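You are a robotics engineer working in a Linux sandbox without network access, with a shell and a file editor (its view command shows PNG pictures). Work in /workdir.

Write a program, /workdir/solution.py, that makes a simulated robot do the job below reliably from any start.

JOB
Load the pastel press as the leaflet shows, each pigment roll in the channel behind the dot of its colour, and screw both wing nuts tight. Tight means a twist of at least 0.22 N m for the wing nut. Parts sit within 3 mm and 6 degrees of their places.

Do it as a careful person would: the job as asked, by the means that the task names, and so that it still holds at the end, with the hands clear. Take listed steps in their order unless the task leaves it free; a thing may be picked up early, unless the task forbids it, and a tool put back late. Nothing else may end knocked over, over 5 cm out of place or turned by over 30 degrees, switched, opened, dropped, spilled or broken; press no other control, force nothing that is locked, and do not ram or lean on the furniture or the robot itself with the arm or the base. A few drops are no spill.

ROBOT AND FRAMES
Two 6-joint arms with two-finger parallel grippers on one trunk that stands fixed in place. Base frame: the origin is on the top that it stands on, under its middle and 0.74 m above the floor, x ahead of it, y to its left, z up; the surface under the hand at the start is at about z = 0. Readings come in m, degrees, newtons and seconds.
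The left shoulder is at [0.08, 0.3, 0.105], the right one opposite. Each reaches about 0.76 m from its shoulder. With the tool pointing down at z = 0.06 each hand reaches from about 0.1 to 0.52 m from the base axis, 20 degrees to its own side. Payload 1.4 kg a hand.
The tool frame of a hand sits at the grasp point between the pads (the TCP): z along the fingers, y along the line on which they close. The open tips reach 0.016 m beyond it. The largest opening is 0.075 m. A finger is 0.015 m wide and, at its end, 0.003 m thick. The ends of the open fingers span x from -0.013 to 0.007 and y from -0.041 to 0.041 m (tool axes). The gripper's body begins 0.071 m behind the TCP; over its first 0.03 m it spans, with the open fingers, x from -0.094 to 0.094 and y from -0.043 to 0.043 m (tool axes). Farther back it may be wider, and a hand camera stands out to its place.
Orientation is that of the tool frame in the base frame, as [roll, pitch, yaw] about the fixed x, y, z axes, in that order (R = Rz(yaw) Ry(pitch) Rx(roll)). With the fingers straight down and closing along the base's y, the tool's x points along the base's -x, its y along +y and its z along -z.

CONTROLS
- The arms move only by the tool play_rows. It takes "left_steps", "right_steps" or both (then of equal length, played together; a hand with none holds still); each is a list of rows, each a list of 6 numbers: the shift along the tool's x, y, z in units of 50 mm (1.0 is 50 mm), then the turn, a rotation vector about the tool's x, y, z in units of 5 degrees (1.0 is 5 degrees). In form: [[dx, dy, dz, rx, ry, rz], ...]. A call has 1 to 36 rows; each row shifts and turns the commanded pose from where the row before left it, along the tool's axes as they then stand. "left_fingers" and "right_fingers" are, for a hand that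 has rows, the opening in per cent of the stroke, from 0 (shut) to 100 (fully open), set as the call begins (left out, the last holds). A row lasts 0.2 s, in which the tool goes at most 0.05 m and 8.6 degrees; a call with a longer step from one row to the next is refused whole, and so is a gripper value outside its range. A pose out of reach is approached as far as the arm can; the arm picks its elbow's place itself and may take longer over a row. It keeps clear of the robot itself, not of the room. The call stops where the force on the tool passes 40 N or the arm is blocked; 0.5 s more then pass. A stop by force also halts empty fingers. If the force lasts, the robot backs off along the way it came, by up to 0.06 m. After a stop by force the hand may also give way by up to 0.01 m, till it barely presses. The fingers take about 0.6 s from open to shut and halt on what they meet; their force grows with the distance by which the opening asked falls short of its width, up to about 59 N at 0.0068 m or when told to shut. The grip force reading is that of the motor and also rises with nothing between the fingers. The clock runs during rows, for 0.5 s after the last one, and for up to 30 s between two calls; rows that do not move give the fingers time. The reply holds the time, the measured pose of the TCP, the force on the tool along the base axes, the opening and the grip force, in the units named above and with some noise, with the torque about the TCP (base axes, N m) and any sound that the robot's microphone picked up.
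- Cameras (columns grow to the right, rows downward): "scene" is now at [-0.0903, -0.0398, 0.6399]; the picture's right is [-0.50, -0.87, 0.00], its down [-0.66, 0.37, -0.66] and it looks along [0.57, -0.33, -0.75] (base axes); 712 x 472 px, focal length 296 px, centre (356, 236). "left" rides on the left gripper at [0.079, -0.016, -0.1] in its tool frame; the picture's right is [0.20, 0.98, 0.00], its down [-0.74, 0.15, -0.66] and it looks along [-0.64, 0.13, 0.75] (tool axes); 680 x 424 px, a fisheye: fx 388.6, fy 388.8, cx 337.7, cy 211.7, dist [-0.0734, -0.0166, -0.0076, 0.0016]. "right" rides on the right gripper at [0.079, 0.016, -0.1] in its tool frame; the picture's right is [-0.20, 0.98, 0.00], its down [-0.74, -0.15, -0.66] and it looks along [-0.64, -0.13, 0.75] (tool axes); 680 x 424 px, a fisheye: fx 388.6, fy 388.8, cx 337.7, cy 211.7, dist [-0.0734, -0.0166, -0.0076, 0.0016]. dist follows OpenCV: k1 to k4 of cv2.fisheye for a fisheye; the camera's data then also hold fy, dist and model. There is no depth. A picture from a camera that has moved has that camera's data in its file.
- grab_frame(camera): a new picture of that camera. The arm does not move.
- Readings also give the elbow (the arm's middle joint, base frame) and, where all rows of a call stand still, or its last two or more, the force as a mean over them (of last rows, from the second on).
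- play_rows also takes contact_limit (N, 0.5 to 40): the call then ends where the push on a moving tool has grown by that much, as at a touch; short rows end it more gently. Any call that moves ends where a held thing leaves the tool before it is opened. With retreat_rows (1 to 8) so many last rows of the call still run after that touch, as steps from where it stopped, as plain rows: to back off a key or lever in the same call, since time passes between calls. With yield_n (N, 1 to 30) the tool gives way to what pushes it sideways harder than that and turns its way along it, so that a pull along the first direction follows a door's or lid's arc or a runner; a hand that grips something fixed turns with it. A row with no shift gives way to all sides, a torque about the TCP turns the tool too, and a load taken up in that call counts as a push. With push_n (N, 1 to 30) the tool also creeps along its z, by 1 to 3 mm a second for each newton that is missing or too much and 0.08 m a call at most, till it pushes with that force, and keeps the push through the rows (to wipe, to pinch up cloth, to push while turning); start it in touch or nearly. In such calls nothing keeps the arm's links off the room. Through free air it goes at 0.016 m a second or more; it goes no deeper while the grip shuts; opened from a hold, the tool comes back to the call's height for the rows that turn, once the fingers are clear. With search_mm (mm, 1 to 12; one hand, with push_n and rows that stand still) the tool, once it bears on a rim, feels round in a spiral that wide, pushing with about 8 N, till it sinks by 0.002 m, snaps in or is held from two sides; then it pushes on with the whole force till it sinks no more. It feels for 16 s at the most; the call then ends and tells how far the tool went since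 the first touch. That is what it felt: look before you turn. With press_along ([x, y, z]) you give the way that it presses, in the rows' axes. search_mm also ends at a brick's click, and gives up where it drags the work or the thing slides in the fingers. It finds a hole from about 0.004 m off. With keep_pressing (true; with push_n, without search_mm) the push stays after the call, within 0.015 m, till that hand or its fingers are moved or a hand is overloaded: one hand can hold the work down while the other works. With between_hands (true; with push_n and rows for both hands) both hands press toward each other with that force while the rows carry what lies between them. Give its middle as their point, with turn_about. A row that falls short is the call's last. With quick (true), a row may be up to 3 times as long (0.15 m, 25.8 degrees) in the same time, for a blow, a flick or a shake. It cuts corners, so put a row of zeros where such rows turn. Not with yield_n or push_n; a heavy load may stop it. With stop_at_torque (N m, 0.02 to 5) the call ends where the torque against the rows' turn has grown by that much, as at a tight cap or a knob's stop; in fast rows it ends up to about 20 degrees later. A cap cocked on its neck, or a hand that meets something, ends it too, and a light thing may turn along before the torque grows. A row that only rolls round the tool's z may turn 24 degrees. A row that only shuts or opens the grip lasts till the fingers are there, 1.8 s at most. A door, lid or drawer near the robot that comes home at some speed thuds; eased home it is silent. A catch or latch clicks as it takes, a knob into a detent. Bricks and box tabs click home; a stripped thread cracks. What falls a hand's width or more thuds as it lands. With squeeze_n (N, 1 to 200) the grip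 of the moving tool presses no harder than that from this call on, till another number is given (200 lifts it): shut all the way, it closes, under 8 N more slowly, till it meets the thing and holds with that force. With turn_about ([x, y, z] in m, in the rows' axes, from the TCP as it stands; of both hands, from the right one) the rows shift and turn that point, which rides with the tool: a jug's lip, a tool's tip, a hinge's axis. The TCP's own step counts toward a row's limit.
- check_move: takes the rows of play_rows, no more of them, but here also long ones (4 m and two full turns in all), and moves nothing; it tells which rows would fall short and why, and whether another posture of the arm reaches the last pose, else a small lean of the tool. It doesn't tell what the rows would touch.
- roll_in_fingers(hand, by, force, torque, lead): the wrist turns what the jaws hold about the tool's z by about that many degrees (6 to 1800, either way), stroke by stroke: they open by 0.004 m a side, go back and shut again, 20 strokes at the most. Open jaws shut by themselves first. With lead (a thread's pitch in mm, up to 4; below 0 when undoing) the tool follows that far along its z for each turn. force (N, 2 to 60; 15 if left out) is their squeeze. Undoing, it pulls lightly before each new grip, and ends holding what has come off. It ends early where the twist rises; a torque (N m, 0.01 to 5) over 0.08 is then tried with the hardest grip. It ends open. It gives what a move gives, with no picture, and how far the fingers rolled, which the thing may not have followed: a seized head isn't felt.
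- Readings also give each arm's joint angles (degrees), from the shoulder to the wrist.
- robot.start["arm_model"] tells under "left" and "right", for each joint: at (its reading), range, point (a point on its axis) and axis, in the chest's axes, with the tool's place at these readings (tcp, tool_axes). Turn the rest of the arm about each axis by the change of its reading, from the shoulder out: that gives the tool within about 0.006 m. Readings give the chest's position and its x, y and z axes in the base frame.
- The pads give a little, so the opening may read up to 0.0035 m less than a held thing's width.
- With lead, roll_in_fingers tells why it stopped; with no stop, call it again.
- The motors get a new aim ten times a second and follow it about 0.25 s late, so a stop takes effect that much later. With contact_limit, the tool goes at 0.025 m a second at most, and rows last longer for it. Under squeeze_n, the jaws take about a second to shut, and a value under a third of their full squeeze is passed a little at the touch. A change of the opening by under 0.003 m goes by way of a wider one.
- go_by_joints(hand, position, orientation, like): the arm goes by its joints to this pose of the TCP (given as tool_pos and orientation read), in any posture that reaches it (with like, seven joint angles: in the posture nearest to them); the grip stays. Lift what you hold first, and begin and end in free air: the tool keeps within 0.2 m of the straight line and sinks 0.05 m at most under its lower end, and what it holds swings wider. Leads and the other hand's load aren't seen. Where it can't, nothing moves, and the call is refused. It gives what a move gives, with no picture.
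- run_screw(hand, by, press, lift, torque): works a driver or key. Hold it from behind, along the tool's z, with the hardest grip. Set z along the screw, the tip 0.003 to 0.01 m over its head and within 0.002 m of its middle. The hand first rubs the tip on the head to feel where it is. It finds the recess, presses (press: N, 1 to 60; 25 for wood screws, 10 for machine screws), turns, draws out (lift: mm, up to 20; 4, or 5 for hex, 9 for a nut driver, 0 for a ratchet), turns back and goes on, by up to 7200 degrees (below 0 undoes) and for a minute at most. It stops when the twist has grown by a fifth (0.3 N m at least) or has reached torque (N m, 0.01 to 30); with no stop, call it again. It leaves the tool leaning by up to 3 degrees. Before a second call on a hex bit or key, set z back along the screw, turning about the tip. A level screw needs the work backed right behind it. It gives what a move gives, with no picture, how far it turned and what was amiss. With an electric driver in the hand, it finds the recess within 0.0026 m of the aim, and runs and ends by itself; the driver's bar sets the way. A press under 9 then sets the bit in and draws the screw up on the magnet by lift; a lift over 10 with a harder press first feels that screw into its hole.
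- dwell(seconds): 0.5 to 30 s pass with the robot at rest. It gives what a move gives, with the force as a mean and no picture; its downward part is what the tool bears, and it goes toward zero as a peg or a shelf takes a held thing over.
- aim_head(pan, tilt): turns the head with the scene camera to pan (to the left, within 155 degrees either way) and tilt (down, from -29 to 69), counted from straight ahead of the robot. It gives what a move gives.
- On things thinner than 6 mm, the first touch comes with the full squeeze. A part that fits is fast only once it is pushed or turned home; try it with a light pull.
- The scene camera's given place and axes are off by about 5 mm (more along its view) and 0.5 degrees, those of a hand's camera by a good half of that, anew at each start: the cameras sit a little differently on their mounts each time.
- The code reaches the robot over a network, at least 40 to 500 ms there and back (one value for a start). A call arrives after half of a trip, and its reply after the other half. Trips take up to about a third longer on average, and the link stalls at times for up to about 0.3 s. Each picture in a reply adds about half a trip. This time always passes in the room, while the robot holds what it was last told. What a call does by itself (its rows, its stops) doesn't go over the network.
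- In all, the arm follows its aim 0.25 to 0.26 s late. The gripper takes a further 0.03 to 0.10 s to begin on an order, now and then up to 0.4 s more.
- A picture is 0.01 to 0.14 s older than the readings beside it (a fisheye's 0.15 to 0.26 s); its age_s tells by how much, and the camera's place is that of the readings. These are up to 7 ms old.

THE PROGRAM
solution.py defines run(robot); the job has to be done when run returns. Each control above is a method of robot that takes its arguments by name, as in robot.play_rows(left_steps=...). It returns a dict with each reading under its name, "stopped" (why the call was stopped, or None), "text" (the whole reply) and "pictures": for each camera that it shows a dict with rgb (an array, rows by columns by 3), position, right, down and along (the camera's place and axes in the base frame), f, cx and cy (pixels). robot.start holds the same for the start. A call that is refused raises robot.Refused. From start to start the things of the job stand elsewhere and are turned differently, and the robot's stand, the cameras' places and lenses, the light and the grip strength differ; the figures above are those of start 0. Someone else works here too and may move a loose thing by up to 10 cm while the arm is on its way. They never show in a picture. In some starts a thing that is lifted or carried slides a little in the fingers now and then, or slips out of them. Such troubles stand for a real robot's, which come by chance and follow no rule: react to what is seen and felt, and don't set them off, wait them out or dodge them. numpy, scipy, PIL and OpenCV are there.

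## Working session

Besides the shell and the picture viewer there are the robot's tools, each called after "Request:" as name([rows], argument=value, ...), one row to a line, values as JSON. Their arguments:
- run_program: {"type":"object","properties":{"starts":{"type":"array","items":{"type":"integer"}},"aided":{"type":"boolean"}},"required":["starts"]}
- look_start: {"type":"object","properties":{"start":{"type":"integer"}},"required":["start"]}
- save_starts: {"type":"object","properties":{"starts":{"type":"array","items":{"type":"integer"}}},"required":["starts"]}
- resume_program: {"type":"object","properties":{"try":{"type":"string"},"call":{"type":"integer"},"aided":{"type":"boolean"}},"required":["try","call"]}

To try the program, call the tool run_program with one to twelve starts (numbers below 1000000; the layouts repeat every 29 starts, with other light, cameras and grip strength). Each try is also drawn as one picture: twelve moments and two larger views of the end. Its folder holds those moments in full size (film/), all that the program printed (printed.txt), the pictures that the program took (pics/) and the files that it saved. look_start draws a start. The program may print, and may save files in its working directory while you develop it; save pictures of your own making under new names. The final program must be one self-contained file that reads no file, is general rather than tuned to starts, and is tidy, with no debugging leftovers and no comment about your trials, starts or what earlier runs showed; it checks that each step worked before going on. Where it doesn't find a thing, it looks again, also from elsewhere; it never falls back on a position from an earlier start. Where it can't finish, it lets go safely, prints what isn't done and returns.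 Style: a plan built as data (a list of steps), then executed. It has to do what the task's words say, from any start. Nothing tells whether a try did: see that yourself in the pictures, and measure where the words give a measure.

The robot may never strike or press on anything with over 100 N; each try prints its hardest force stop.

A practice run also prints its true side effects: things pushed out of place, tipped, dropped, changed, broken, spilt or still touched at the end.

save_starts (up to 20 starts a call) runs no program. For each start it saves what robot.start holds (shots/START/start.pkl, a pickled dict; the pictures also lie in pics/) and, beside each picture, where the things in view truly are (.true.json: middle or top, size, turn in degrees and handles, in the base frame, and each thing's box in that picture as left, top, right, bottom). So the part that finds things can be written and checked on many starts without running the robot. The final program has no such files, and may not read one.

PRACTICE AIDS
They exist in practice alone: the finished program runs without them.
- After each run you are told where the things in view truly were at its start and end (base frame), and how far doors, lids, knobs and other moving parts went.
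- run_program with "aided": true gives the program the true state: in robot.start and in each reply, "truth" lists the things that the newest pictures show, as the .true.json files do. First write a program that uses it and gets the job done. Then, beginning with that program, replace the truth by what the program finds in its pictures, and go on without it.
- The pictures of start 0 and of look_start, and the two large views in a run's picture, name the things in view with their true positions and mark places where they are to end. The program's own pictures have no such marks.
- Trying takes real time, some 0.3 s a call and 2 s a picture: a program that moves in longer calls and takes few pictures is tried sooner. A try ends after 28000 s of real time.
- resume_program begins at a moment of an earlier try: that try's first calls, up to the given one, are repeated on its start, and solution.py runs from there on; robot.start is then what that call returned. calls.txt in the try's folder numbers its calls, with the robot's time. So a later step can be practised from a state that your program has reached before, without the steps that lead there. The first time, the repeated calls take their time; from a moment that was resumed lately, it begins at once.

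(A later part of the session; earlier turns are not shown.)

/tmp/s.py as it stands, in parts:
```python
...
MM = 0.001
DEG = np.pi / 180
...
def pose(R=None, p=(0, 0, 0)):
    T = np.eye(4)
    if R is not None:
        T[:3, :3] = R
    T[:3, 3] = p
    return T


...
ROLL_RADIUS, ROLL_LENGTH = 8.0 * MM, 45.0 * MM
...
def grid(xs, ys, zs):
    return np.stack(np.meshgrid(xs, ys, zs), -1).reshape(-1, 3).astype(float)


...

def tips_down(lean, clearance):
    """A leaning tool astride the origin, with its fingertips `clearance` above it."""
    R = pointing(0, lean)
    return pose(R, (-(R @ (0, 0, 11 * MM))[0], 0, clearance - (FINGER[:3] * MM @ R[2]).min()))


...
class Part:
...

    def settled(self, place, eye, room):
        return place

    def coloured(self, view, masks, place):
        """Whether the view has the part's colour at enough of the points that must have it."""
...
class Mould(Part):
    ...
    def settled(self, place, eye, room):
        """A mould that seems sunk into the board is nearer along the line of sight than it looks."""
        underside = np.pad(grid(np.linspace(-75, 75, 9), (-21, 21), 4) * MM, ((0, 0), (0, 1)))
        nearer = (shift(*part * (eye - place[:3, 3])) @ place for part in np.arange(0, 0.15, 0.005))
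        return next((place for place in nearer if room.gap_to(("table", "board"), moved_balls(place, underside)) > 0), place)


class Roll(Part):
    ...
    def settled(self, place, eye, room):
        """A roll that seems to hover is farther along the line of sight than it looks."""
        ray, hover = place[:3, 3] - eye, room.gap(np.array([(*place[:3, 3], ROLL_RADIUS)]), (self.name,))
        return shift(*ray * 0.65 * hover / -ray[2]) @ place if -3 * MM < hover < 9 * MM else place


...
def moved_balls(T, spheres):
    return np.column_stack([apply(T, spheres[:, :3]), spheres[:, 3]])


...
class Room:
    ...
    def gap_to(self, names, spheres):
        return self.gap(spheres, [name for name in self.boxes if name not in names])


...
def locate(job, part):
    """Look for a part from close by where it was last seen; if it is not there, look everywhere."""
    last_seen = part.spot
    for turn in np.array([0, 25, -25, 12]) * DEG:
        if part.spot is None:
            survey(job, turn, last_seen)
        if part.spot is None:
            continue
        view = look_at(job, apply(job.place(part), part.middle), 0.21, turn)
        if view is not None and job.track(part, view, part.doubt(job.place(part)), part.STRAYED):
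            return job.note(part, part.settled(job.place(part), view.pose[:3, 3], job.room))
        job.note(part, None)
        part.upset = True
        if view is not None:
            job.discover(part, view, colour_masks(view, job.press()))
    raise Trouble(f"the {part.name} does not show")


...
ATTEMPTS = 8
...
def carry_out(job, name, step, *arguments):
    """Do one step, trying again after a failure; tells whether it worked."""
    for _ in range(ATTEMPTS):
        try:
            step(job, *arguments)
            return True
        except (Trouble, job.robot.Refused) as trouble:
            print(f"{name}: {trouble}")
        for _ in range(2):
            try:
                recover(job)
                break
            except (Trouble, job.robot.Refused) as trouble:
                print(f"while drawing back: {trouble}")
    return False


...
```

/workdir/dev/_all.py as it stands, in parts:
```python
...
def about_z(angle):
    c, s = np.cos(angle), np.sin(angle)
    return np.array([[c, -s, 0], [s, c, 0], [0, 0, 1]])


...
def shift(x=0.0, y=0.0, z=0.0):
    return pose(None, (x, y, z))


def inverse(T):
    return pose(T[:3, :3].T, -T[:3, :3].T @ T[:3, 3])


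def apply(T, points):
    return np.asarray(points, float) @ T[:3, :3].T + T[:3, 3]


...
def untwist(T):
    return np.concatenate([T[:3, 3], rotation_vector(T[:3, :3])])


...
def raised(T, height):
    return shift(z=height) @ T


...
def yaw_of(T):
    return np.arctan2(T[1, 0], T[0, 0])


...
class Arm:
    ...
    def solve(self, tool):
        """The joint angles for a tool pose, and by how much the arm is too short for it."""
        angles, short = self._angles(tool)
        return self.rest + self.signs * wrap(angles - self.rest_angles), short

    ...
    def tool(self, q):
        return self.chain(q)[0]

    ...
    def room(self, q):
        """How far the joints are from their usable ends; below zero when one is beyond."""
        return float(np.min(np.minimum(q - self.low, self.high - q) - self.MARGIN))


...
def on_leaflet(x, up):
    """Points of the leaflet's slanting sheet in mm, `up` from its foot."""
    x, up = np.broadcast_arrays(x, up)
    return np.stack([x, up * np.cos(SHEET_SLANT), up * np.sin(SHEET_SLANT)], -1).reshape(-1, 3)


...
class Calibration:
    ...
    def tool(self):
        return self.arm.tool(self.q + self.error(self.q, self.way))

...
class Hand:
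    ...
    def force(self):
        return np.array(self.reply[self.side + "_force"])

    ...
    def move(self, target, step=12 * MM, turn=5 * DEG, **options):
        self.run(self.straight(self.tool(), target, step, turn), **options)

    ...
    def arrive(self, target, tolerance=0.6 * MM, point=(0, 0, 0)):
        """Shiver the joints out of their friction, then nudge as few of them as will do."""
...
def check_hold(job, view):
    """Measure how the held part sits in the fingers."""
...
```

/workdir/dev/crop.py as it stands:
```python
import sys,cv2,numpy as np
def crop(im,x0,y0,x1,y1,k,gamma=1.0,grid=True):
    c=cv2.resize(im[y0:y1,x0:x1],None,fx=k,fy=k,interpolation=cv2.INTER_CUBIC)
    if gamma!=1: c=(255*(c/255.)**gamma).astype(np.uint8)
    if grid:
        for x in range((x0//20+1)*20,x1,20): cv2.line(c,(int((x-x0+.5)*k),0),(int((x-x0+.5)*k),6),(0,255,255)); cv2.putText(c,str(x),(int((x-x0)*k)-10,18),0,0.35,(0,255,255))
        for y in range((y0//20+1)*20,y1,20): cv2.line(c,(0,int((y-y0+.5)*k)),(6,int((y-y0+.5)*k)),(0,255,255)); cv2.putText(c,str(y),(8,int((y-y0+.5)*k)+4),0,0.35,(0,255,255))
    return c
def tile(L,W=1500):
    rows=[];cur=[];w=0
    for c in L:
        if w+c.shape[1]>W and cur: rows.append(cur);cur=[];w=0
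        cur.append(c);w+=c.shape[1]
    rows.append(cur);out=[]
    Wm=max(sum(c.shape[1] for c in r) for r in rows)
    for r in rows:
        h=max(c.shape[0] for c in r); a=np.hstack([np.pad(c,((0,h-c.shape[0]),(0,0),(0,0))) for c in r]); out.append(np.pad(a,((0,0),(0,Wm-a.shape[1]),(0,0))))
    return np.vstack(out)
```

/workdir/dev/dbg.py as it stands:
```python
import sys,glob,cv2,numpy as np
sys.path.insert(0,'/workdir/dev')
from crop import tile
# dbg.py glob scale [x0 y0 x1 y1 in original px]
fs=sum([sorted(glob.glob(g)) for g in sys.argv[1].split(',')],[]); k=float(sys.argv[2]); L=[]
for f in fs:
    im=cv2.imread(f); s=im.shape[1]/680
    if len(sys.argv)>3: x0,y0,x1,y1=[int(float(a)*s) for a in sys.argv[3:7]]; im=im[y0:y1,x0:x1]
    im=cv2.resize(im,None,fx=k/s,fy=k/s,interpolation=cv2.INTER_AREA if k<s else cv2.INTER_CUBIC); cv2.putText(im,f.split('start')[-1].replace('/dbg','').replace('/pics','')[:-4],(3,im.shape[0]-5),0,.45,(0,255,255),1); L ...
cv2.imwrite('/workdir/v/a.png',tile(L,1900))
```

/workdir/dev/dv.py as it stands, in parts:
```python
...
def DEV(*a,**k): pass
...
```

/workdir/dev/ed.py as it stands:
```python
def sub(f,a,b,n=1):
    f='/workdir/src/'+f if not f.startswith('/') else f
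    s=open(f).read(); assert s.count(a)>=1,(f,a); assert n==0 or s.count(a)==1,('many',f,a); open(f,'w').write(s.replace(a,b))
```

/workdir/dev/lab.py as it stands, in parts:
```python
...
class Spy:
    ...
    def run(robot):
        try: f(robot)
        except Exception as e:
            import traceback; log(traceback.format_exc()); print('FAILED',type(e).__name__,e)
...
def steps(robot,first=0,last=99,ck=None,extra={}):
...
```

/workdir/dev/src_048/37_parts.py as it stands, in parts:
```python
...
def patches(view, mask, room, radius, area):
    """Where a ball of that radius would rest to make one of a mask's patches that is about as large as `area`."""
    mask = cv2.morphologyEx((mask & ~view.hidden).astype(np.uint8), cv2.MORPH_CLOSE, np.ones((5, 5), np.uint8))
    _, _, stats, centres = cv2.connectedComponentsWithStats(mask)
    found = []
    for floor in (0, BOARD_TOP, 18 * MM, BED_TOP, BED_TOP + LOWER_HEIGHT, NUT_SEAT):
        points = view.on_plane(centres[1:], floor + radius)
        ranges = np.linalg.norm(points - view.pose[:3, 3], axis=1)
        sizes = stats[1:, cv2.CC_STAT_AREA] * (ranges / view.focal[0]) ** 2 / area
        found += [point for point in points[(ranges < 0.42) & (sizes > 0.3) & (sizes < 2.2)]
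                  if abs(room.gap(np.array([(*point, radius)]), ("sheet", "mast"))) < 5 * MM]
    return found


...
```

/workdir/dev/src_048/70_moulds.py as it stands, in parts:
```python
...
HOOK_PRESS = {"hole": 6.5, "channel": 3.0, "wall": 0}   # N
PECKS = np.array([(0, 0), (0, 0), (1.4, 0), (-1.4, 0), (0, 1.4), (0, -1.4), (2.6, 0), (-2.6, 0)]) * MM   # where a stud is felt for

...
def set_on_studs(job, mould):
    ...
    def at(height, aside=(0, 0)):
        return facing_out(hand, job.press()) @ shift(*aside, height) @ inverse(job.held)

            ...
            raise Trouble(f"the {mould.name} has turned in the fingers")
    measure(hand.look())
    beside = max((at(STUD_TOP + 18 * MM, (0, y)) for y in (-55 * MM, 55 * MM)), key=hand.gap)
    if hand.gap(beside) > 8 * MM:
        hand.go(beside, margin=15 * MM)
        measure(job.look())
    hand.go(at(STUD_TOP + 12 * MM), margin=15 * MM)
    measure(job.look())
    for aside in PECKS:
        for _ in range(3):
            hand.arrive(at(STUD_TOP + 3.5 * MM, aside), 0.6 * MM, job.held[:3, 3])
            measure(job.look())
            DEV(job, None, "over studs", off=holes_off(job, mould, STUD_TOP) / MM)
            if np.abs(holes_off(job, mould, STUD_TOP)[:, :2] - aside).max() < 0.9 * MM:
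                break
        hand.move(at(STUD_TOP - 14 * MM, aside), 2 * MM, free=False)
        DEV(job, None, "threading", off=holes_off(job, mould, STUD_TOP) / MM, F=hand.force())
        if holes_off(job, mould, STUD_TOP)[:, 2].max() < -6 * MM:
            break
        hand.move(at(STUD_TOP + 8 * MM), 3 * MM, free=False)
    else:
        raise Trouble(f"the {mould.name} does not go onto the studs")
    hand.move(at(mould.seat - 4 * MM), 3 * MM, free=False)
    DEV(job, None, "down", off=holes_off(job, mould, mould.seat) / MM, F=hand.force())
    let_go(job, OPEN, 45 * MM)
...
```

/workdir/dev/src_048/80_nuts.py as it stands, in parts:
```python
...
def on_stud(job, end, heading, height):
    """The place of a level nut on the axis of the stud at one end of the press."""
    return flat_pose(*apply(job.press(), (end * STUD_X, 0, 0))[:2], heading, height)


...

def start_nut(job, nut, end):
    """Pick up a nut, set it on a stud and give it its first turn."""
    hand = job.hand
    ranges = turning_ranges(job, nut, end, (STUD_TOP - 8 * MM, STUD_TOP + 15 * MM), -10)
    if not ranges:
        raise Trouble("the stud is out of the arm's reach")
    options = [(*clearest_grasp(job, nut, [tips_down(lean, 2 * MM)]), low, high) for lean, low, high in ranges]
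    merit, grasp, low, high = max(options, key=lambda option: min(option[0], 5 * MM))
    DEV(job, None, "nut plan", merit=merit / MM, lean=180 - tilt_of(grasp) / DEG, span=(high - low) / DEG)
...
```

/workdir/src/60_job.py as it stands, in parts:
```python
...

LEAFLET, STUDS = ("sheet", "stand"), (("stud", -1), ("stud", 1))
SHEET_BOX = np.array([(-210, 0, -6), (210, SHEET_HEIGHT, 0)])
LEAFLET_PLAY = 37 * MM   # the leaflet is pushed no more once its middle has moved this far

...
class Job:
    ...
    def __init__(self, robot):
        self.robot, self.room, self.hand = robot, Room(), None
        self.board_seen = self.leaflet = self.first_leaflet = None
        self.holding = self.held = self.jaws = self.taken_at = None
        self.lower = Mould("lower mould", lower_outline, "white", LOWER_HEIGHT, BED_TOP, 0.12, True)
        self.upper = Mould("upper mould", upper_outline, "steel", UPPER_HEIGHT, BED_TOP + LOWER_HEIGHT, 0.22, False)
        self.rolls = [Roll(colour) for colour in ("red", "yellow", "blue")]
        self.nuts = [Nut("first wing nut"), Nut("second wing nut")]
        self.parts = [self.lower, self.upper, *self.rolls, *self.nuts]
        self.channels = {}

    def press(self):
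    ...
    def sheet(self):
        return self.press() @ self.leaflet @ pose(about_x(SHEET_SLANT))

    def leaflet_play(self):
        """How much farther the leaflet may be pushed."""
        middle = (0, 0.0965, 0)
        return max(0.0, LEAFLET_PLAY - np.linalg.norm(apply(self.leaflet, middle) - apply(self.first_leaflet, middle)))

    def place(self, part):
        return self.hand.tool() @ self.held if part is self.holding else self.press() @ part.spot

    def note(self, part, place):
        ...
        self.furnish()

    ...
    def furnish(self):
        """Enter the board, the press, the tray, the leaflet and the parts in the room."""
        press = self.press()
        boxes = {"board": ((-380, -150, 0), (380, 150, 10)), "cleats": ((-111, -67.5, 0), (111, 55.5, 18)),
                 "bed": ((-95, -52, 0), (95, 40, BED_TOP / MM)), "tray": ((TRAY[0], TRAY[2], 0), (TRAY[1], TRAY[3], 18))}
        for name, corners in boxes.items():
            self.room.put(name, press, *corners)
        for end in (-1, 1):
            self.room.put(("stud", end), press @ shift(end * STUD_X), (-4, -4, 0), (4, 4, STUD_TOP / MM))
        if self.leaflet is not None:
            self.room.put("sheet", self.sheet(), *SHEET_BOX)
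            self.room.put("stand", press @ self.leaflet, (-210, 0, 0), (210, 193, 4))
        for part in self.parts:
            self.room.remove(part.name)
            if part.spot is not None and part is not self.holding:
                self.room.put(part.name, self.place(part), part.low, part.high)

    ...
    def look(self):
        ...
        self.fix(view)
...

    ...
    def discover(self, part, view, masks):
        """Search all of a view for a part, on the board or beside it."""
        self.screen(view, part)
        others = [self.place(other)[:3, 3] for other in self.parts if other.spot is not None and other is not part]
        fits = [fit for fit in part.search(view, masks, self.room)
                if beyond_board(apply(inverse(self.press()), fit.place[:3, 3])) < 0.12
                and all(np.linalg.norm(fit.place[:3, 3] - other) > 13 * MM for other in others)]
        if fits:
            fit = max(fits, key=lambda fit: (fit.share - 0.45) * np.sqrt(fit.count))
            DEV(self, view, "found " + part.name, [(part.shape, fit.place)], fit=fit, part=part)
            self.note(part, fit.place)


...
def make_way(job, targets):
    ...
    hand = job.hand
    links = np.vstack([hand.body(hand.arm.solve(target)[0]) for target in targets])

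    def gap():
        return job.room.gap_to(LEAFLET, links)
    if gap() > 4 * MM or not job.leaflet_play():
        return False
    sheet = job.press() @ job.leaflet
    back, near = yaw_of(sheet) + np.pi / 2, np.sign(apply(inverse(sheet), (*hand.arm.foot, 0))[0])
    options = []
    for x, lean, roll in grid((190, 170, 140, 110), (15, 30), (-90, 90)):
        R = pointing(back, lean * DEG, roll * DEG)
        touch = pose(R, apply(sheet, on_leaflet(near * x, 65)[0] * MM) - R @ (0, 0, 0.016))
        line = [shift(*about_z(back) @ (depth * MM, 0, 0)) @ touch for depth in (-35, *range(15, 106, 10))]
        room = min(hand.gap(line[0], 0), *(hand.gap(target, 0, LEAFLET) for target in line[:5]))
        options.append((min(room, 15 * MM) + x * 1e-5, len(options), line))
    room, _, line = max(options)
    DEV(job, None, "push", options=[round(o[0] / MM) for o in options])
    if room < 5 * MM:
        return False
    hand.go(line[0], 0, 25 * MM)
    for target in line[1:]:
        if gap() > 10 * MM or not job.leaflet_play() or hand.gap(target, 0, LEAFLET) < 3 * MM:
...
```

View /workdir/v/a.png

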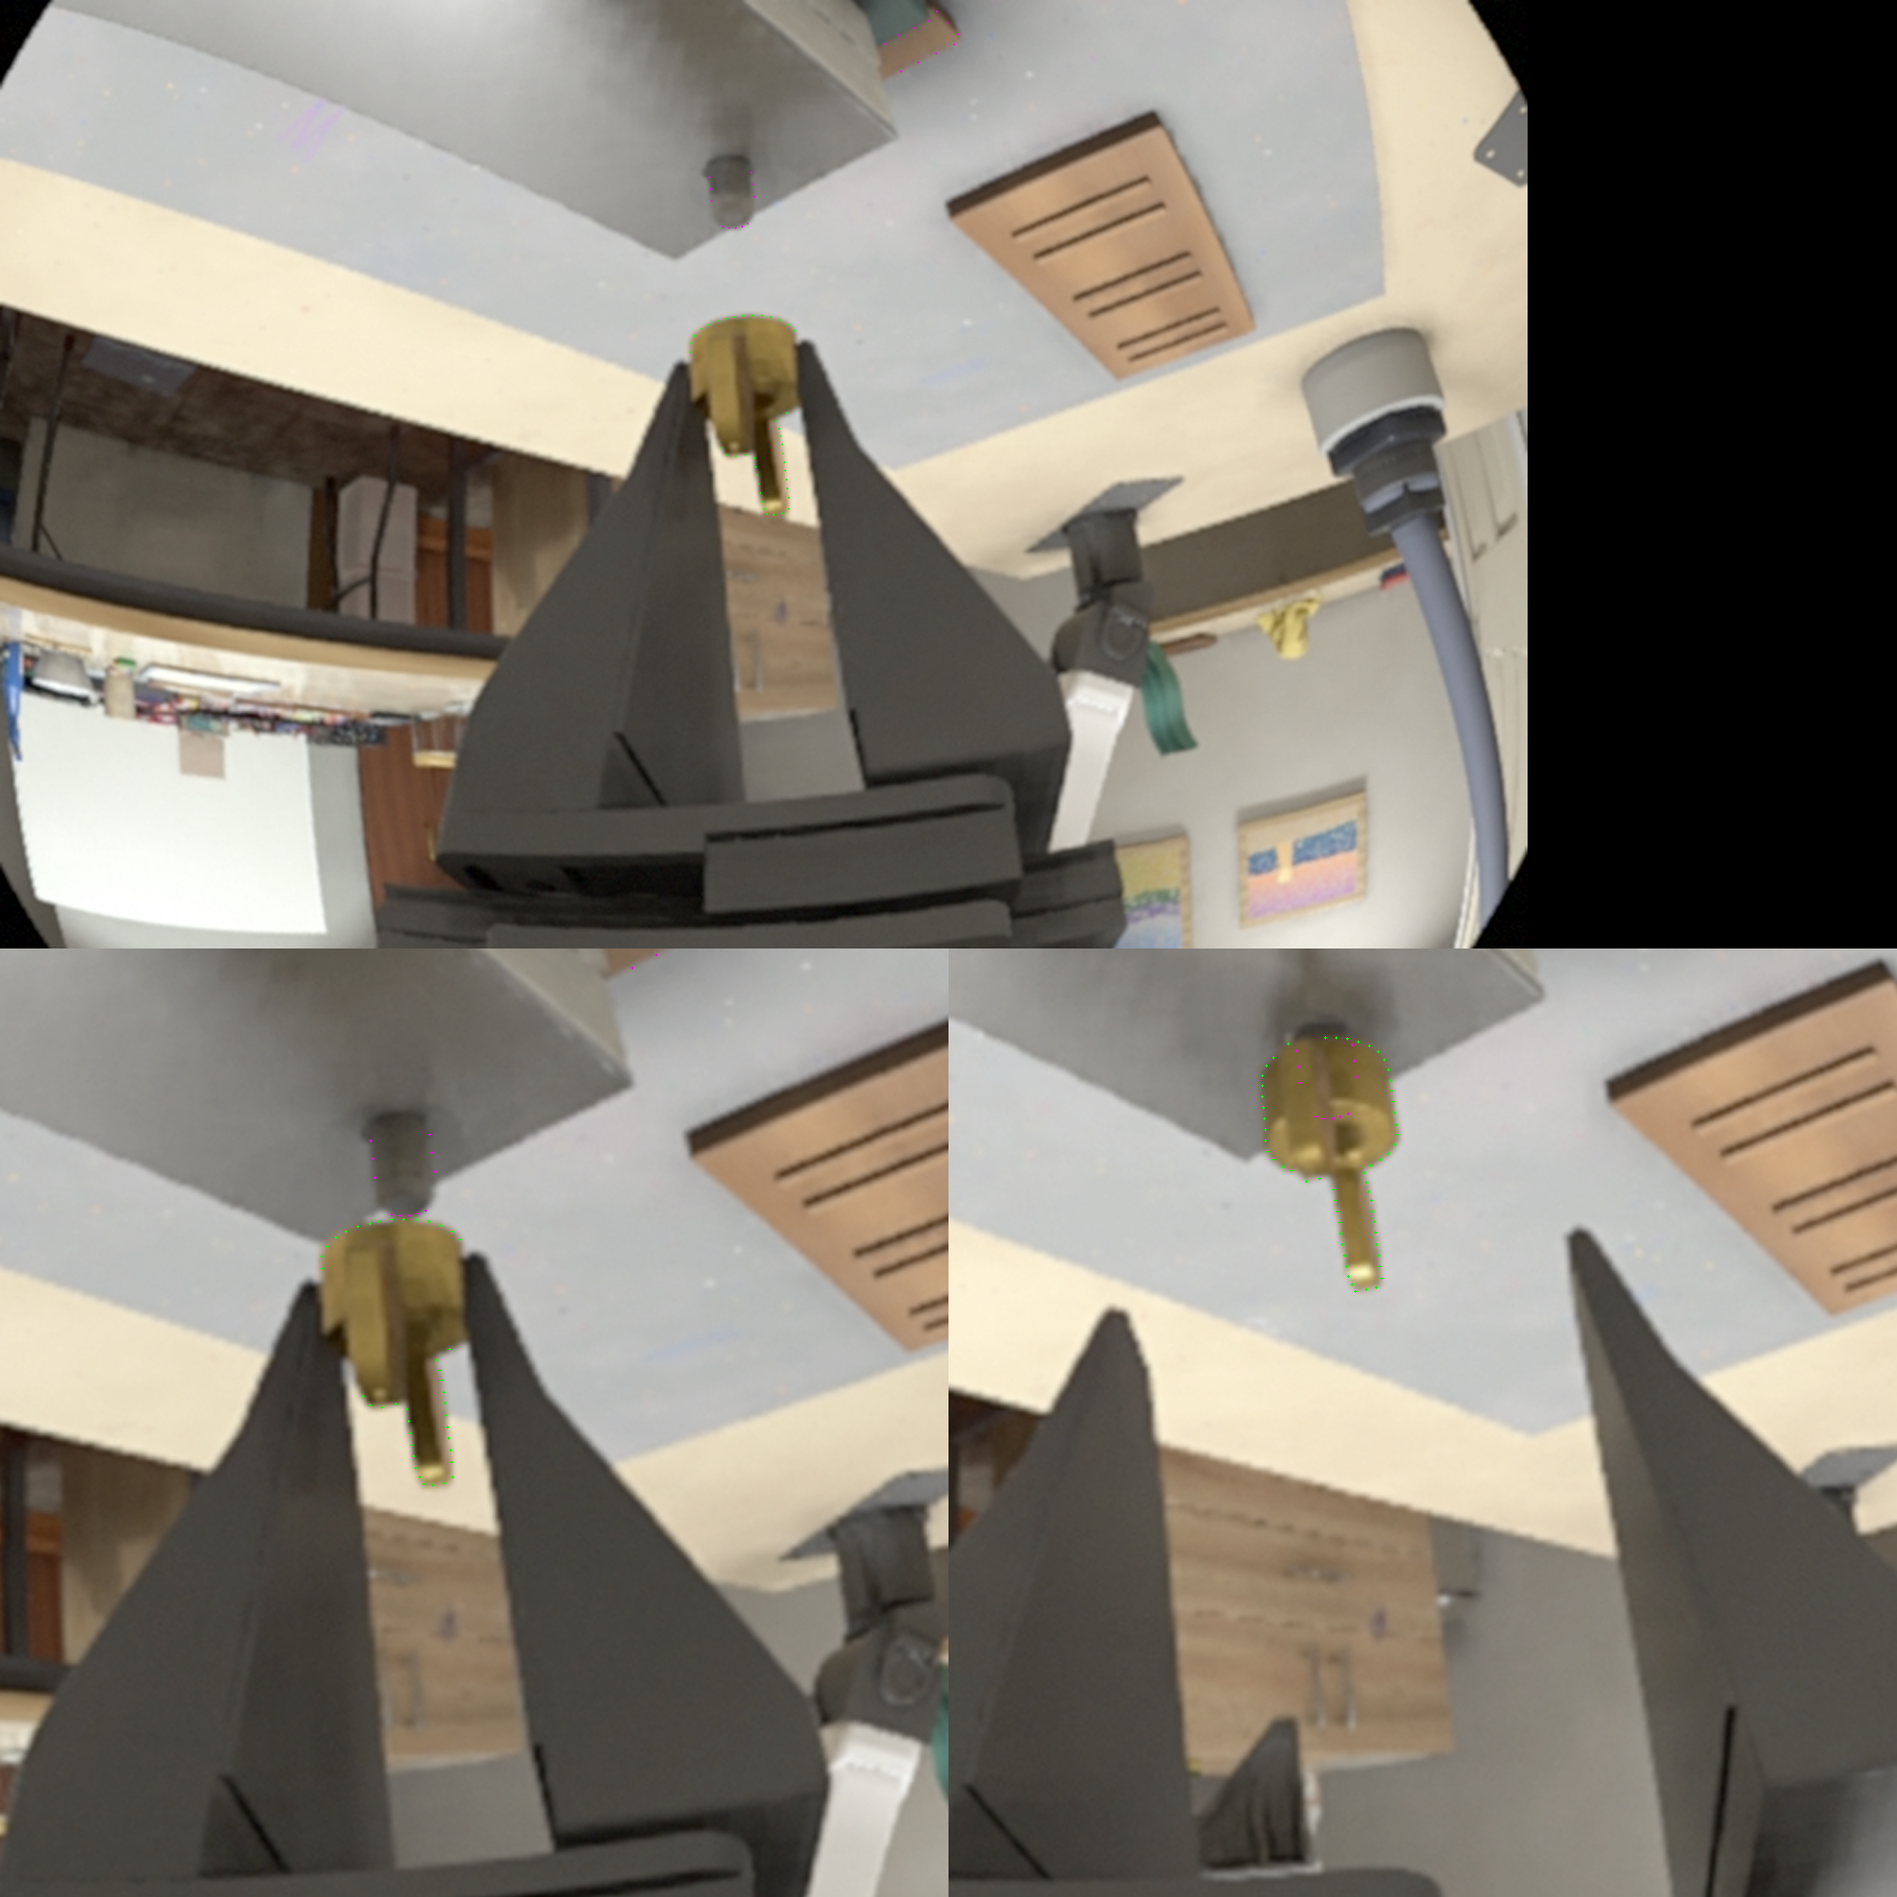

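```bash
cd /workdir; for d in runs/048_* runs/046_*; do grep -E "threading|STEP 10" $d/log.txt | awk '/STEP/{printf "|";next}{printf "."}'; echo -n "  "; done; echo; cat > /tmp/e4.py <<'EOF'
from ed import sub
sub('80_nuts.py','''    for aside in PECKS:
        check_hold(job, job.look())
        hand.arrive(at(high, 3 * MM, aside), 0.5 * MM, job.held[:3, 3])
        hand.move(at(high, -10 * MM, aside), 1.5 * MM, free=False)
        DEV(job, None, "nut down", now=untwist(inverse(on_stud(job, end, high, STUD_TOP)) @ job.place(nut)), F=hand.force())
        if job.place(nut)[2, 3] < STUD_TOP - 2.5 * MM:
            break
        hand.move(at(high, 8 * MM), 3 * MM, free=False)
''','''    for aside in PECKS:
        check_hold(job, job.look())
        hand.arrive(at(high, 3 * MM, aside), 0.5 * MM, job.held[:3, 3])
        if feel_for_stud(job, nut, end, at(high, -10 * MM, aside)):
            break
        hand.move(raised(hand.tool(), 12 * MM), 3 * MM, free=False)
        hand.move(at(high, 8 * MM), 3 * MM, free=False)
''')
sub('80_nuts.py','''def start_nut(job, nut, end):''','''def feel_for_stud(job, nut, end, pressed):
    """Press a held nut on a stud's top and slide it round in widening circles; tells whether it has sunk on."""
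    hand, circle = job.hand, [about_z(turn)[:, 0] for turn in np.arange(1, 13) * 30 * DEG]
    hand.move(pressed, 1.5 * MM, free=False)
    sunk = max(STUD_TOP - 3 * MM, job.place(nut)[2, 3] - 2.5 * MM)
    for radius in np.arange(2.5, 8, 1.25) * MM:
        DEV(job, None, "nut down" if radius < 3 * MM else "  circled", now=untwist(inverse(on_stud(job, end, yaw_of(job.place(nut)), STUD_TOP)) @ job.place(nut)), F=hand.force())
        if job.place(nut)[2, 3] < sunk:
            break
        hand.run([hand.arm.solve(shift(*radius * way) @ pressed)[0] for way in circle], free=False)
    off = (job.place(nut) - on_stud(job, end, 0, sunk))[:3, 3]
    return off[2] < 0 and np.linalg.norm(off[:2]) < 7 * MM


def start_nut(job, nut, end):''')
sub('70_moulds.py','''(0, 0), (0, 0), (1.4, 0), (-1.4, 0), (0, 1.4), (0, -1.4), (2.6, 0), (-2.6, 0)]) * MM   # where a stud is felt for''','''(0, 0), (0, 0), (1.4, 0), (-1.4, 0), (0, 1.4), (0, -1.4), (2.6, 0), (-2.6, 0)]) * MM   # tries at a stud''')
# leaflet
sub('60_job.py','''LEAFLET, STUDS = ("sheet", "stand"), (("stud", -1), ("stud", 1))
''','''STUDS = (("stud", -1), ("stud", 1))
LEAFLET = ("sheet", "stand")             # what gives way when the leaflet's near end is pushed
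WHOLE_LEAFLET = (*LEAFLET, "far end")
''')
sub('60_job.py','''LEAFLET_PLAY = 37 * MM   # the''','''LEAFLET_PLAY = 36 * MM                   # the''')
sub('60_job.py','''            self.room.put("sheet", self.sheet(), *SHEET_BOX)
''','''            self.room.put("sheet", self.sheet(), *SHEET_BOX)
            self.room.put("far end", self.sheet() @ shift(-self.near_end() * 0.135), (-75, 0, -60), (75, SHEET_HEIGHT, 0))
''')
sub('60_job.py','''    def leaflet_play(self):
''','''    def near_end(self):
        """Which end of the leaflet is the nearer to the arm's foot: 1 or -1 along its x."""
        return np.sign(apply(inverse(self.sheet()), (*self.hand.arm.foot, 0))[0])

    def leaflet_play(self):
''')
sub('60_job.py','''    back, near = yaw_of(sheet) + np.pi / 2, np.sign(apply(inverse(sheet), (*hand.arm.foot, 0))[0])
    options = []
''','''    back, options = yaw_of(sheet) + np.pi / 2, []
''')
sub('60_job.py','on_leaflet(near * x, 65)','on_leaflet(job.near_end() * x, 65)')
sub('60_job.py','hand.gap(target, 0, LEAFLET)','hand.gap(target, 0, WHOLE_LEAFLET)',0)
sub('37_parts.py','("sheet", "mast")','("sheet", "far end", "mast")')
EOF
PYTHONPATH=dev python /tmp/e4.py; cd dev; cp /tmp/p1.txt /tmp/p1_old.txt; cp /tmp/p2.txt /tmp/p2_old.txt; (python pulls.py '(0,1,2,3,4,5,6,7,8,9,10,11,12,13)' ../v/a.png > /tmp/p1.txt 2>&1 &  python pulls.py '(14,15,16,17,18,19,20,21,22,23,24,25,26,27,28)' ../v/b.png > /tmp/p2.txt 2>&1; wait); diff <(cat /tmp/p1_old.txt /tmp/p2_old.txt | sed 's/ \[[0-9]*s\]//g') <(cat /tmp/p1.txt /tmp/p2.txt | sed 's/ \[[0-9]*s\]//g') | grep '^[<>]' | cut -c1-250
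```

```text
.|.  .|.  .|.  .|.  .|.  .|.  .|.  .|.  .|.  .|.  .|.  .|.  .|.  .|.  .|.  .|..  .|.  .|  .|.  .|.  .|.  .|.  .|.  .|..  
<  0 | L: H4(0,55,0)sh24 pinch L52 sh30 grasp sh25 | U: W4(0,45,0)sh7 pinch L45 sh-9 grasp sh12
>  0 | L: H4(0,55,0)sh24 pinch L52 sh30 grasp sh25 | U: W7(0,45,0)sh7 grasp sh5
<  5 | L: H3(0,50,-20)sh-16 pinch L50 sh-14 grasp sh8 | U: pinch L30 sh-33 grasp sh3
>  5 | L: H3(0,50,-20)sh-16 pinch L50 sh-14 grasp sh8 | U: H2(0,35,0)sh-24 grasp sh-36
< 15 | L: C9(-15,60,50)sh-32 pinch L42 sh-34 grasp sh0 | U: H12(0,40,0)sh-38 H2(0,35,0)sh-37 grasp sh-37
> 15 | L: C9(-15,60,50)sh-32 pinch L42 sh-34 grasp sh0 | U: H12(0,40,0)sh-38 W5(0,45,0)sh-41 grasp sh-40
< 18 | L: H3(0,45,-50)sh56 pinch L45 sh56 grasp sh35 | U: pinch L57 sh-13 grasp sh25
> 18 | L: H3(0,45,-50)sh56 pinch L45 sh56 grasp sh35 | U: H6(0,40,0)sh26 pinch L35 sh17 grasp sh38
< 22 | L: grasp sh8 | U: grasp sh-32
> 22 | L: grasp sh8 | U: grasp sh-28
```

```bash
cd /workdir; grep -v " fix " runs/048_start275/log.txt | grep -B4 "not where" | cut -c1-150; grep -v " fix " runs/048_start268/log.txt | grep -B4 "not where" | cut -c1-150;  grep -v " fix " runs/048_start265/log.txt | grep -B8 -A8 "did not close" | cut -c1-150; grep -h "STOP" runs/048_*/log.txt | grep -v -i "torque" | cut -c1-140; grep -B5 -A3 "STOP.*force" runs/048_start272/log.txt | cut -c1-170
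```

```text
140 track red roll share 0.59 n 73 by=[ 3.9 -3.4  0.6 -0.9 -0.   1.1] true=[-17.   -3.8  18.4]
140 in channel off=[[-162.9   -0.6  -33.3] [-160.7  -40.5  -35.4]]
140 grasp red roll merit=-38.786 lean=5.
142 track red roll share 0.54 n 71 by=[ 0.8 -0.8  6.5  3.3 -0.  -3. ] true=[-16.8  -4.6  11.9]
142 TROUBLE why=lay the third roll: the red roll is not where it was seen @ lay_roll>pick>close_in
145 track red roll share 0.63 n 73 by=[-0.6  0.6 -0.2 -3.9 -0.   2.2] true=[-17.   -2.9  18.6]
145 in channel off=[[-163.    -1.4  -32.1] [-159.3  -40.9  -37. ]]
145 grasp red roll merit=-43.711 lean=35.
147 track red roll share 0.17 n 72 by=[ 4.5 -3.6 -1.2 -3.8  0.  -8. ] true=[-16.   -8.6  19.4]
147 TROUBLE why=lay the third roll: the red roll is not where it was seen @ lay_roll>pick>close_in
--
STEP 11 screw the far wing nut tight cpu 40
211 track first wing nut share 0.91 n 75 by=[-2.6  3.2  2.1  0.1  0.5 -0.3] true=[-0.7 -0.7  1.7]
211 nut plan merit=9.916 lean=45. span=130.
213 track first wing nut share 0.00 n 60 by=[ 0.  0.  0.  0. -0. -0.] true=[ 25.9 -59.9   1.7]
213 TROUBLE why=screw the far wing nut tight: the first wing nut is not where it was seen @ fit_nut>start_nut>pick>close_in
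45 pushed share 0.69 n 37 gap=0.005 play=0.031 miss=[-2.2 -2.1 -1.  -0.4  0.8 -0.2]
48 pushed share 0.75 n 35 gap=0.009 play=0.026 miss=[-2.2 -1.7 -1.4 -0.7  0.6 -0.2]
51 pushed share 0.85 n 35 gap=0.015 play=0.02 miss=[-1.3 -1.9 -1.  -0.7  0.7 -0.1]
54 track lower mould share 0.20 n 258 by=[  4.4 -23.6   2.5  -0.9   6.4   0.6] true=[-24.3  70.4  -2.8]
54 TROUBLE why=set the lower mould on the studs: the lower mould is not where it was seen @ fit_mould>pick>close_in
108 track yellow roll share 0.96 n 72 by=[-1.   1.7 -0.   2.2  0.  -0.5] true=[-0.4 -3.8  1.8]
108 in channel off=[[-317.3  -52.6  -18.3] [-316.9  -12.7  -15. ]]
108 grasp yellow roll merit=10.52 lean=5.
110 track yellow roll share 0.81 n 72 by=[-1.6 -1.6  3.9 -8.  -0.   2.5] true=[ 2.8 -3.  -3.1]
112 track yellow roll share 0.75 n 70 by=[ 1.5 -1.9  1.7  2.8 -0.  -1.7] true=[ 3.6 -1.9 -2.9]
114 at yellow roll miss=[-0.2  0.5  0.6 -0.2  0.1  0.1]
115 gripped opening=50.
116 gripped opening=50.
116 TROUBLE why=lay the first roll: the fingers did not close on the yellow roll @ lay_roll>pick
119 track yellow roll share 0.96 n 72 by=[ 3.1  3.6 -2.7  4.3  0.  -0.6] true=[-0.3 -3.2  1.7]
119 in channel off=[[-316.8  -53.1  -17.9] [-316.7  -13.1  -15.3]]
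119 grasp yellow roll merit=10.712 lean=15.
121 track yellow roll share 0.65 n 71 by=[-2.  -2.1  2.9 -1.1 -0.  -3.5] true=[ 3.4 -2.4 -2.1]
123 track yellow roll share 0.73 n 71 by=[ 1.6  0.4  1.8 -1.4 -0.   2.6] true=[ 2.8 -2.5 -2.6]
125 at yellow roll miss=[-0.3  0.2 -0.6  0.1 -0.   0. ]
126 gripped opening=44.7
128 held yellow roll share 0.70 n 26 by=[-0.2  0.   0.7 -0.2 -0.  -0.1] true=[ 5.  -2.5 -1. ]
   STOP 258 stopped in row 8 (right hand): the held thing left the tool; the commanded pose is now the measured one
   STOP 271 stopped in row 8 (right hand): the held thing left the tool; the commanded pose is now the measured one
   STOP 396 stopped in row 4 (right hand): the held thing left the tool; the commanded pose is now the measured one
   STOP 54 stopped in row 13 (right hand): the held thing left the tool; the commanded pose is now the measured one
   STOP 330 stopped in row 20 (right hand): the held thing left the tool; the commanded pose is now the measured one
   STOP 183 stopped in row 13 (left hand): the force on the tool passed its limit at 40 N (the readings are from after the stop); the comman
   STOP 770 stopped in row 10 (left hand): the held thing left the tool; the commanded pose is now the measured one
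174 track upper mould share 0.91 n 145 by=[ 0.7 -0.6  2.1  0.4 -0.6 -0.6] true=[-0.8 -0.1 -0.9]
176   fix share 0.79 n 35 by=[-0.3  0.5  0.1  0.1  0.1  0.1]
176 track upper mould share 0.92 n 160 by=[-0.  -0.4 -0.3 -0.1 -0.  -0.1] true=[-0.5  0.1 -0.6]
179 over hole miss=[-0.2 -0.3  0.4 -0.3 -0.1  0.1]
182 hooked miss=[ 1.1 -0.9  2.4 -0.7 -1.3  0.2] F=[-1.2 -0.4  7.1]
   STOP 183 stopped in row 13 (left hand): the force on the tool passed its limit at 40 N (the readings are from after the stop); the commanded pose is now the measured o
184 pulled way=[-40.   0.   0.] miss=[11.4 -0.4 14.2  0.9 -4.1 -3.8] F=[-2.2  0.8 -0.6]
187   fix share 0.66 n 128 by=[ 0.5 -0.   0.6 -0.2  0.1 -0.2]
187 track upper mould share 0.71 n 174 by=[ 35.4   7.1  -4.4   2.7  -1.1 -10.6] true=[-11.3   1.    4.4]
```

```bash
cd /workdir; grep "red roll" runs/048_start275/log.txt | cut -c1-150 | head -20; python dev/dbg.py 'runs/048_start275/dbg/*found_red*,runs/048_start275/dbg/014*red*,runs/048_start275/dbg/015[0-2]*red*' 0.68
```

```text
24 found red roll share 0.82 n 73 true=[-17.5   1.3  19. ]
140 track red roll share 0.59 n 73 by=[ 3.9 -3.4  0.6 -0.9 -0.   1.1] true=[-17.   -3.8  18.4]
140 grasp red roll merit=-38.786 lean=5.
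142 track red roll share 0.54 n 71 by=[ 0.8 -0.8  6.5  3.3 -0.  -3. ] true=[-16.8  -4.6  11.9]
142 TROUBLE why=lay the third roll: the red roll is not where it was seen @ lay_roll>pick>close_in
145 track red roll share 0.63 n 73 by=[-0.6  0.6 -0.2 -3.9 -0.   2.2] true=[-17.   -2.9  18.6]
145 grasp red roll merit=-43.711 lean=35.
147 track red roll share 0.17 n 72 by=[ 4.5 -3.6 -1.2 -3.8  0.  -8. ] true=[-16.   -8.6  19.4]
147 TROUBLE why=lay the third roll: the red roll is not where it was seen @ lay_roll>pick>close_in
150 track red roll share 0.58 n 72 by=[ 0.   0.4  0.1 -4.4 -0.   2.5] true=[-16.7  -2.6  18.5]
150 grasp red roll merit=-39.107 lean=5.
152 track red roll share 0.63 n 72 by=[ 7.8  8.1 13.1 -6.1  0.  -0.6] true=[-4.1  0.8  7.3]
154 track red roll share 0.59 n 71 by=[ 1.  -1.   2.9  5.7  0.  -2.5] true=[-3.3  0.2  4.2]
159 at red roll miss=[-2.3  0.3 -6.8 -0.1 -0.5 -0.4]
162 held red roll share 0.85 n 35 by=[ 3.5  0.2  5.   8.4  0.  -3. ] true=[-0.4 -1.5  0.2]
164 held red roll share 0.84 n 36 by=[-0.  -0.  -0.3  0.   0.   0. ] true=[-1.2  0.2  1.2]
166 held red roll share 0.75 n 35 by=[-0.1  0.  -0.2  0.1 -0.   0. ] true=[-1.   0.4  1.4]
173 track red roll share 0.98 n 45 by=[ 0.   0.3 -0.9  0.   0.  -0.2] true=[-0.2 -0.3  0.9]
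175 track red roll share 0.98 n 32 by=[ 0.   0.8 -1.4 -0.6 -0.  -0.5] true=[-0.5 -0.5  1.4]
```

View /workdir/v/a.png

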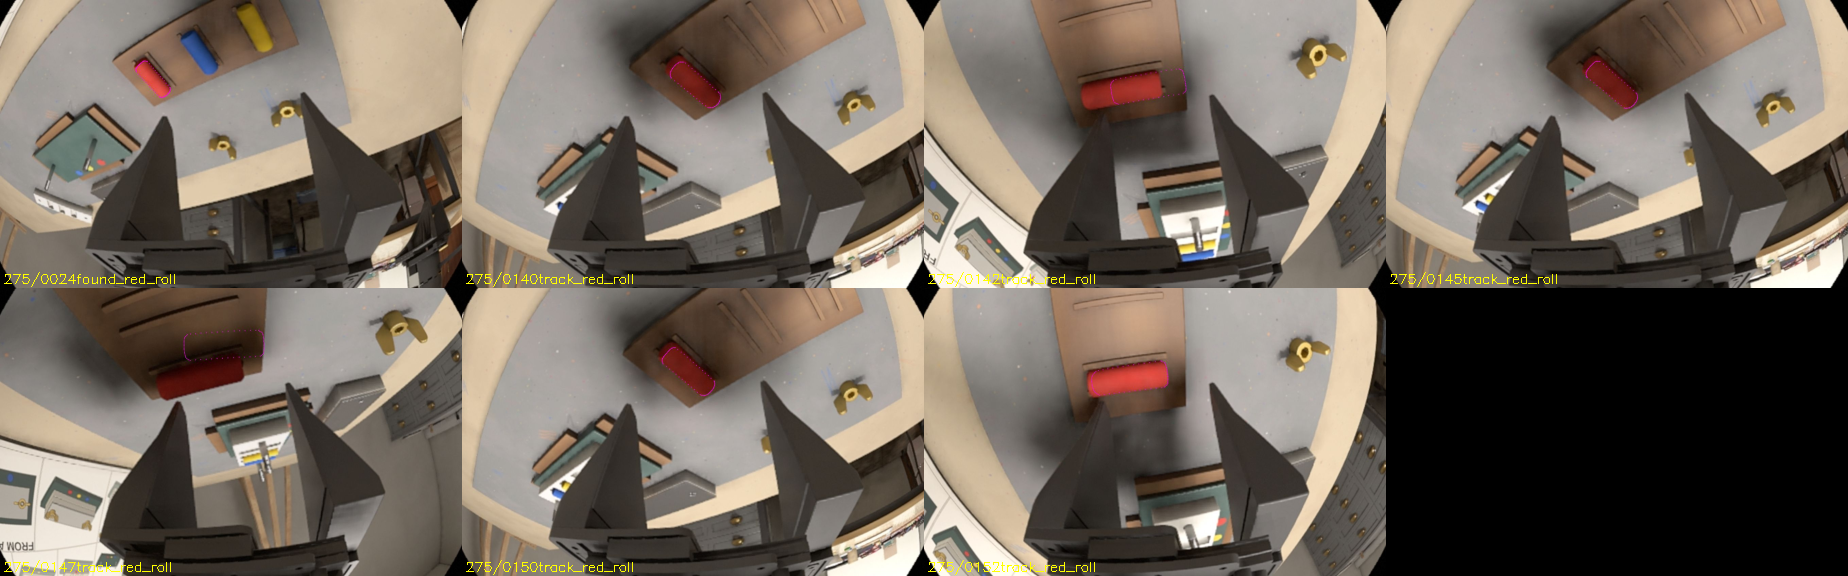

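```bash
cd /workdir; cat > /tmp/e5.py <<'EOF'
from ed import sub
sub('37_parts.py','''def tips_down(lean, clearance):''','''def unsunk(place, underside, eye, room):
    """A part that seems sunk into what it lies on is nearer along the line of sight than it looks."""
    nearer = (shift(*part * (eye - place[:3, 3])) @ place for part in np.arange(0, 0.15, 0.005))
    clear = (place for place in nearer if room.gap_to(("table", "board", "tray"), moved_balls(place, underside)) > 0)
    return next(clear, place)


def tips_down(lean, clearance):''')
sub('37_parts.py','''        """A mould that seems sunk into the board is nearer along the line of sight than it looks."""
        underside = np.pad(grid(np.linspace(-75, 75, 9), (-21, 21), 4) * MM, ((0, 0), (0, 1)))
        nearer = (shift(*part * (eye - place[:3, 3])) @ place for part in np.arange(0, 0.15, 0.005))
        return next((place for place in nearer if room.gap_to(("table", "board"), moved_balls(place, underside)) > 0), place)
''','''        underside = np.pad(grid(np.linspace(-75, 75, 9), (-21, 21), 4) * MM, ((0, 0), (0, 1)))
        return unsunk(place, underside, eye, room)
''')
sub('37_parts.py','''        ray, hover = place[:3, 3] - eye, room.gap(np.array([(*place[:3, 3], ROLL_RADIUS)]), (self.name,))
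        return shift(*ray * 0.65 * hover / -ray[2]) @ place if -3 * MM < hover < 9 * MM else place''','''        place = unsunk(place, np.array([(0, 0, 0, ROLL_RADIUS - 3 * MM)]), eye, room)
        ray, hover = place[:3, 3] - eye, room.gap(np.array([(*place[:3, 3], ROLL_RADIUS)]), (self.name,))
        return shift(*ray * 0.65 * hover / -ray[2]) @ place if -3 * MM < hover < 9 * MM else place''')
sub('37_parts.py','''    def settled(self, place, eye, room):
        return place
''','''    def settled(self, place, eye, room):
        """A place seen from `eye`, put right by what the part must be lying on."""
        return place
''')
sub('60_job.py','''            DEV(self, view, "found " + part.name, [(part.shape, fit.place)], fit=fit, part=part)
            self.note(part, fit.place)''','''            DEV(self, view, "found " + part.name, [(part.shape, fit.place)], fit=fit, part=part)
            self.note(part, part.settled(fit.place, view.pose[:3, 3], self.room))''')
sub('60_job.py','''        self.channels = {}
''','''        self.channels, self.attempt = {}, 0
''')
sub('65_parts.py','''    for turn in np.array([0, 25, -25, 12]) * DEG:''','''    for turn in np.roll([0, 25, -25, 12], -job.attempt) * DEG:''')
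sub('90_plan.py','''    for _ in range(ATTEMPTS):
        try:''','''    for attempt in range(ATTEMPTS):
        job.attempt = attempt
        try:''')
EOF
PYTHONPATH=dev python /tmp/e5.py; python dev/build.py /tmp/s.py; python -c "
import ast,builtins,sys
src=open('/tmp/s.py').read(); t=ast.parse(src); exec(src,g:={})
stored={n.id for n in ast.walk(t) if isinstance(n,ast.Name) and isinstance(n.ctx,ast.Store)}|{a.arg for n in ast.walk(t) if isinstance(n,ast.arguments) for a in n.args+n.kwonlyargs+[x for x in(n.vararg,n.kwarg) if x]}|{n.name for n in ast.walk(t) if isinstance(n,(ast.FunctionDef,ast.ExceptHandler))}
print({n.id for n in ast.walk(t) if isinstance(n,ast.Name)}-stored-set(g)-set(dir(builtins)))"; cat > solution.py <<'EOF'
import sys; sys.path.insert(0,'/workdir/dev')
from lab import *
@guarded
def run(robot): steps(robot)
EOF
rm -rf dev/src_052; cp -r src dev/src_052; df -h /workdir | tail -1
```

```text
2494 lines
set()
/dev/vda        252G   15G   67G  18% /
```

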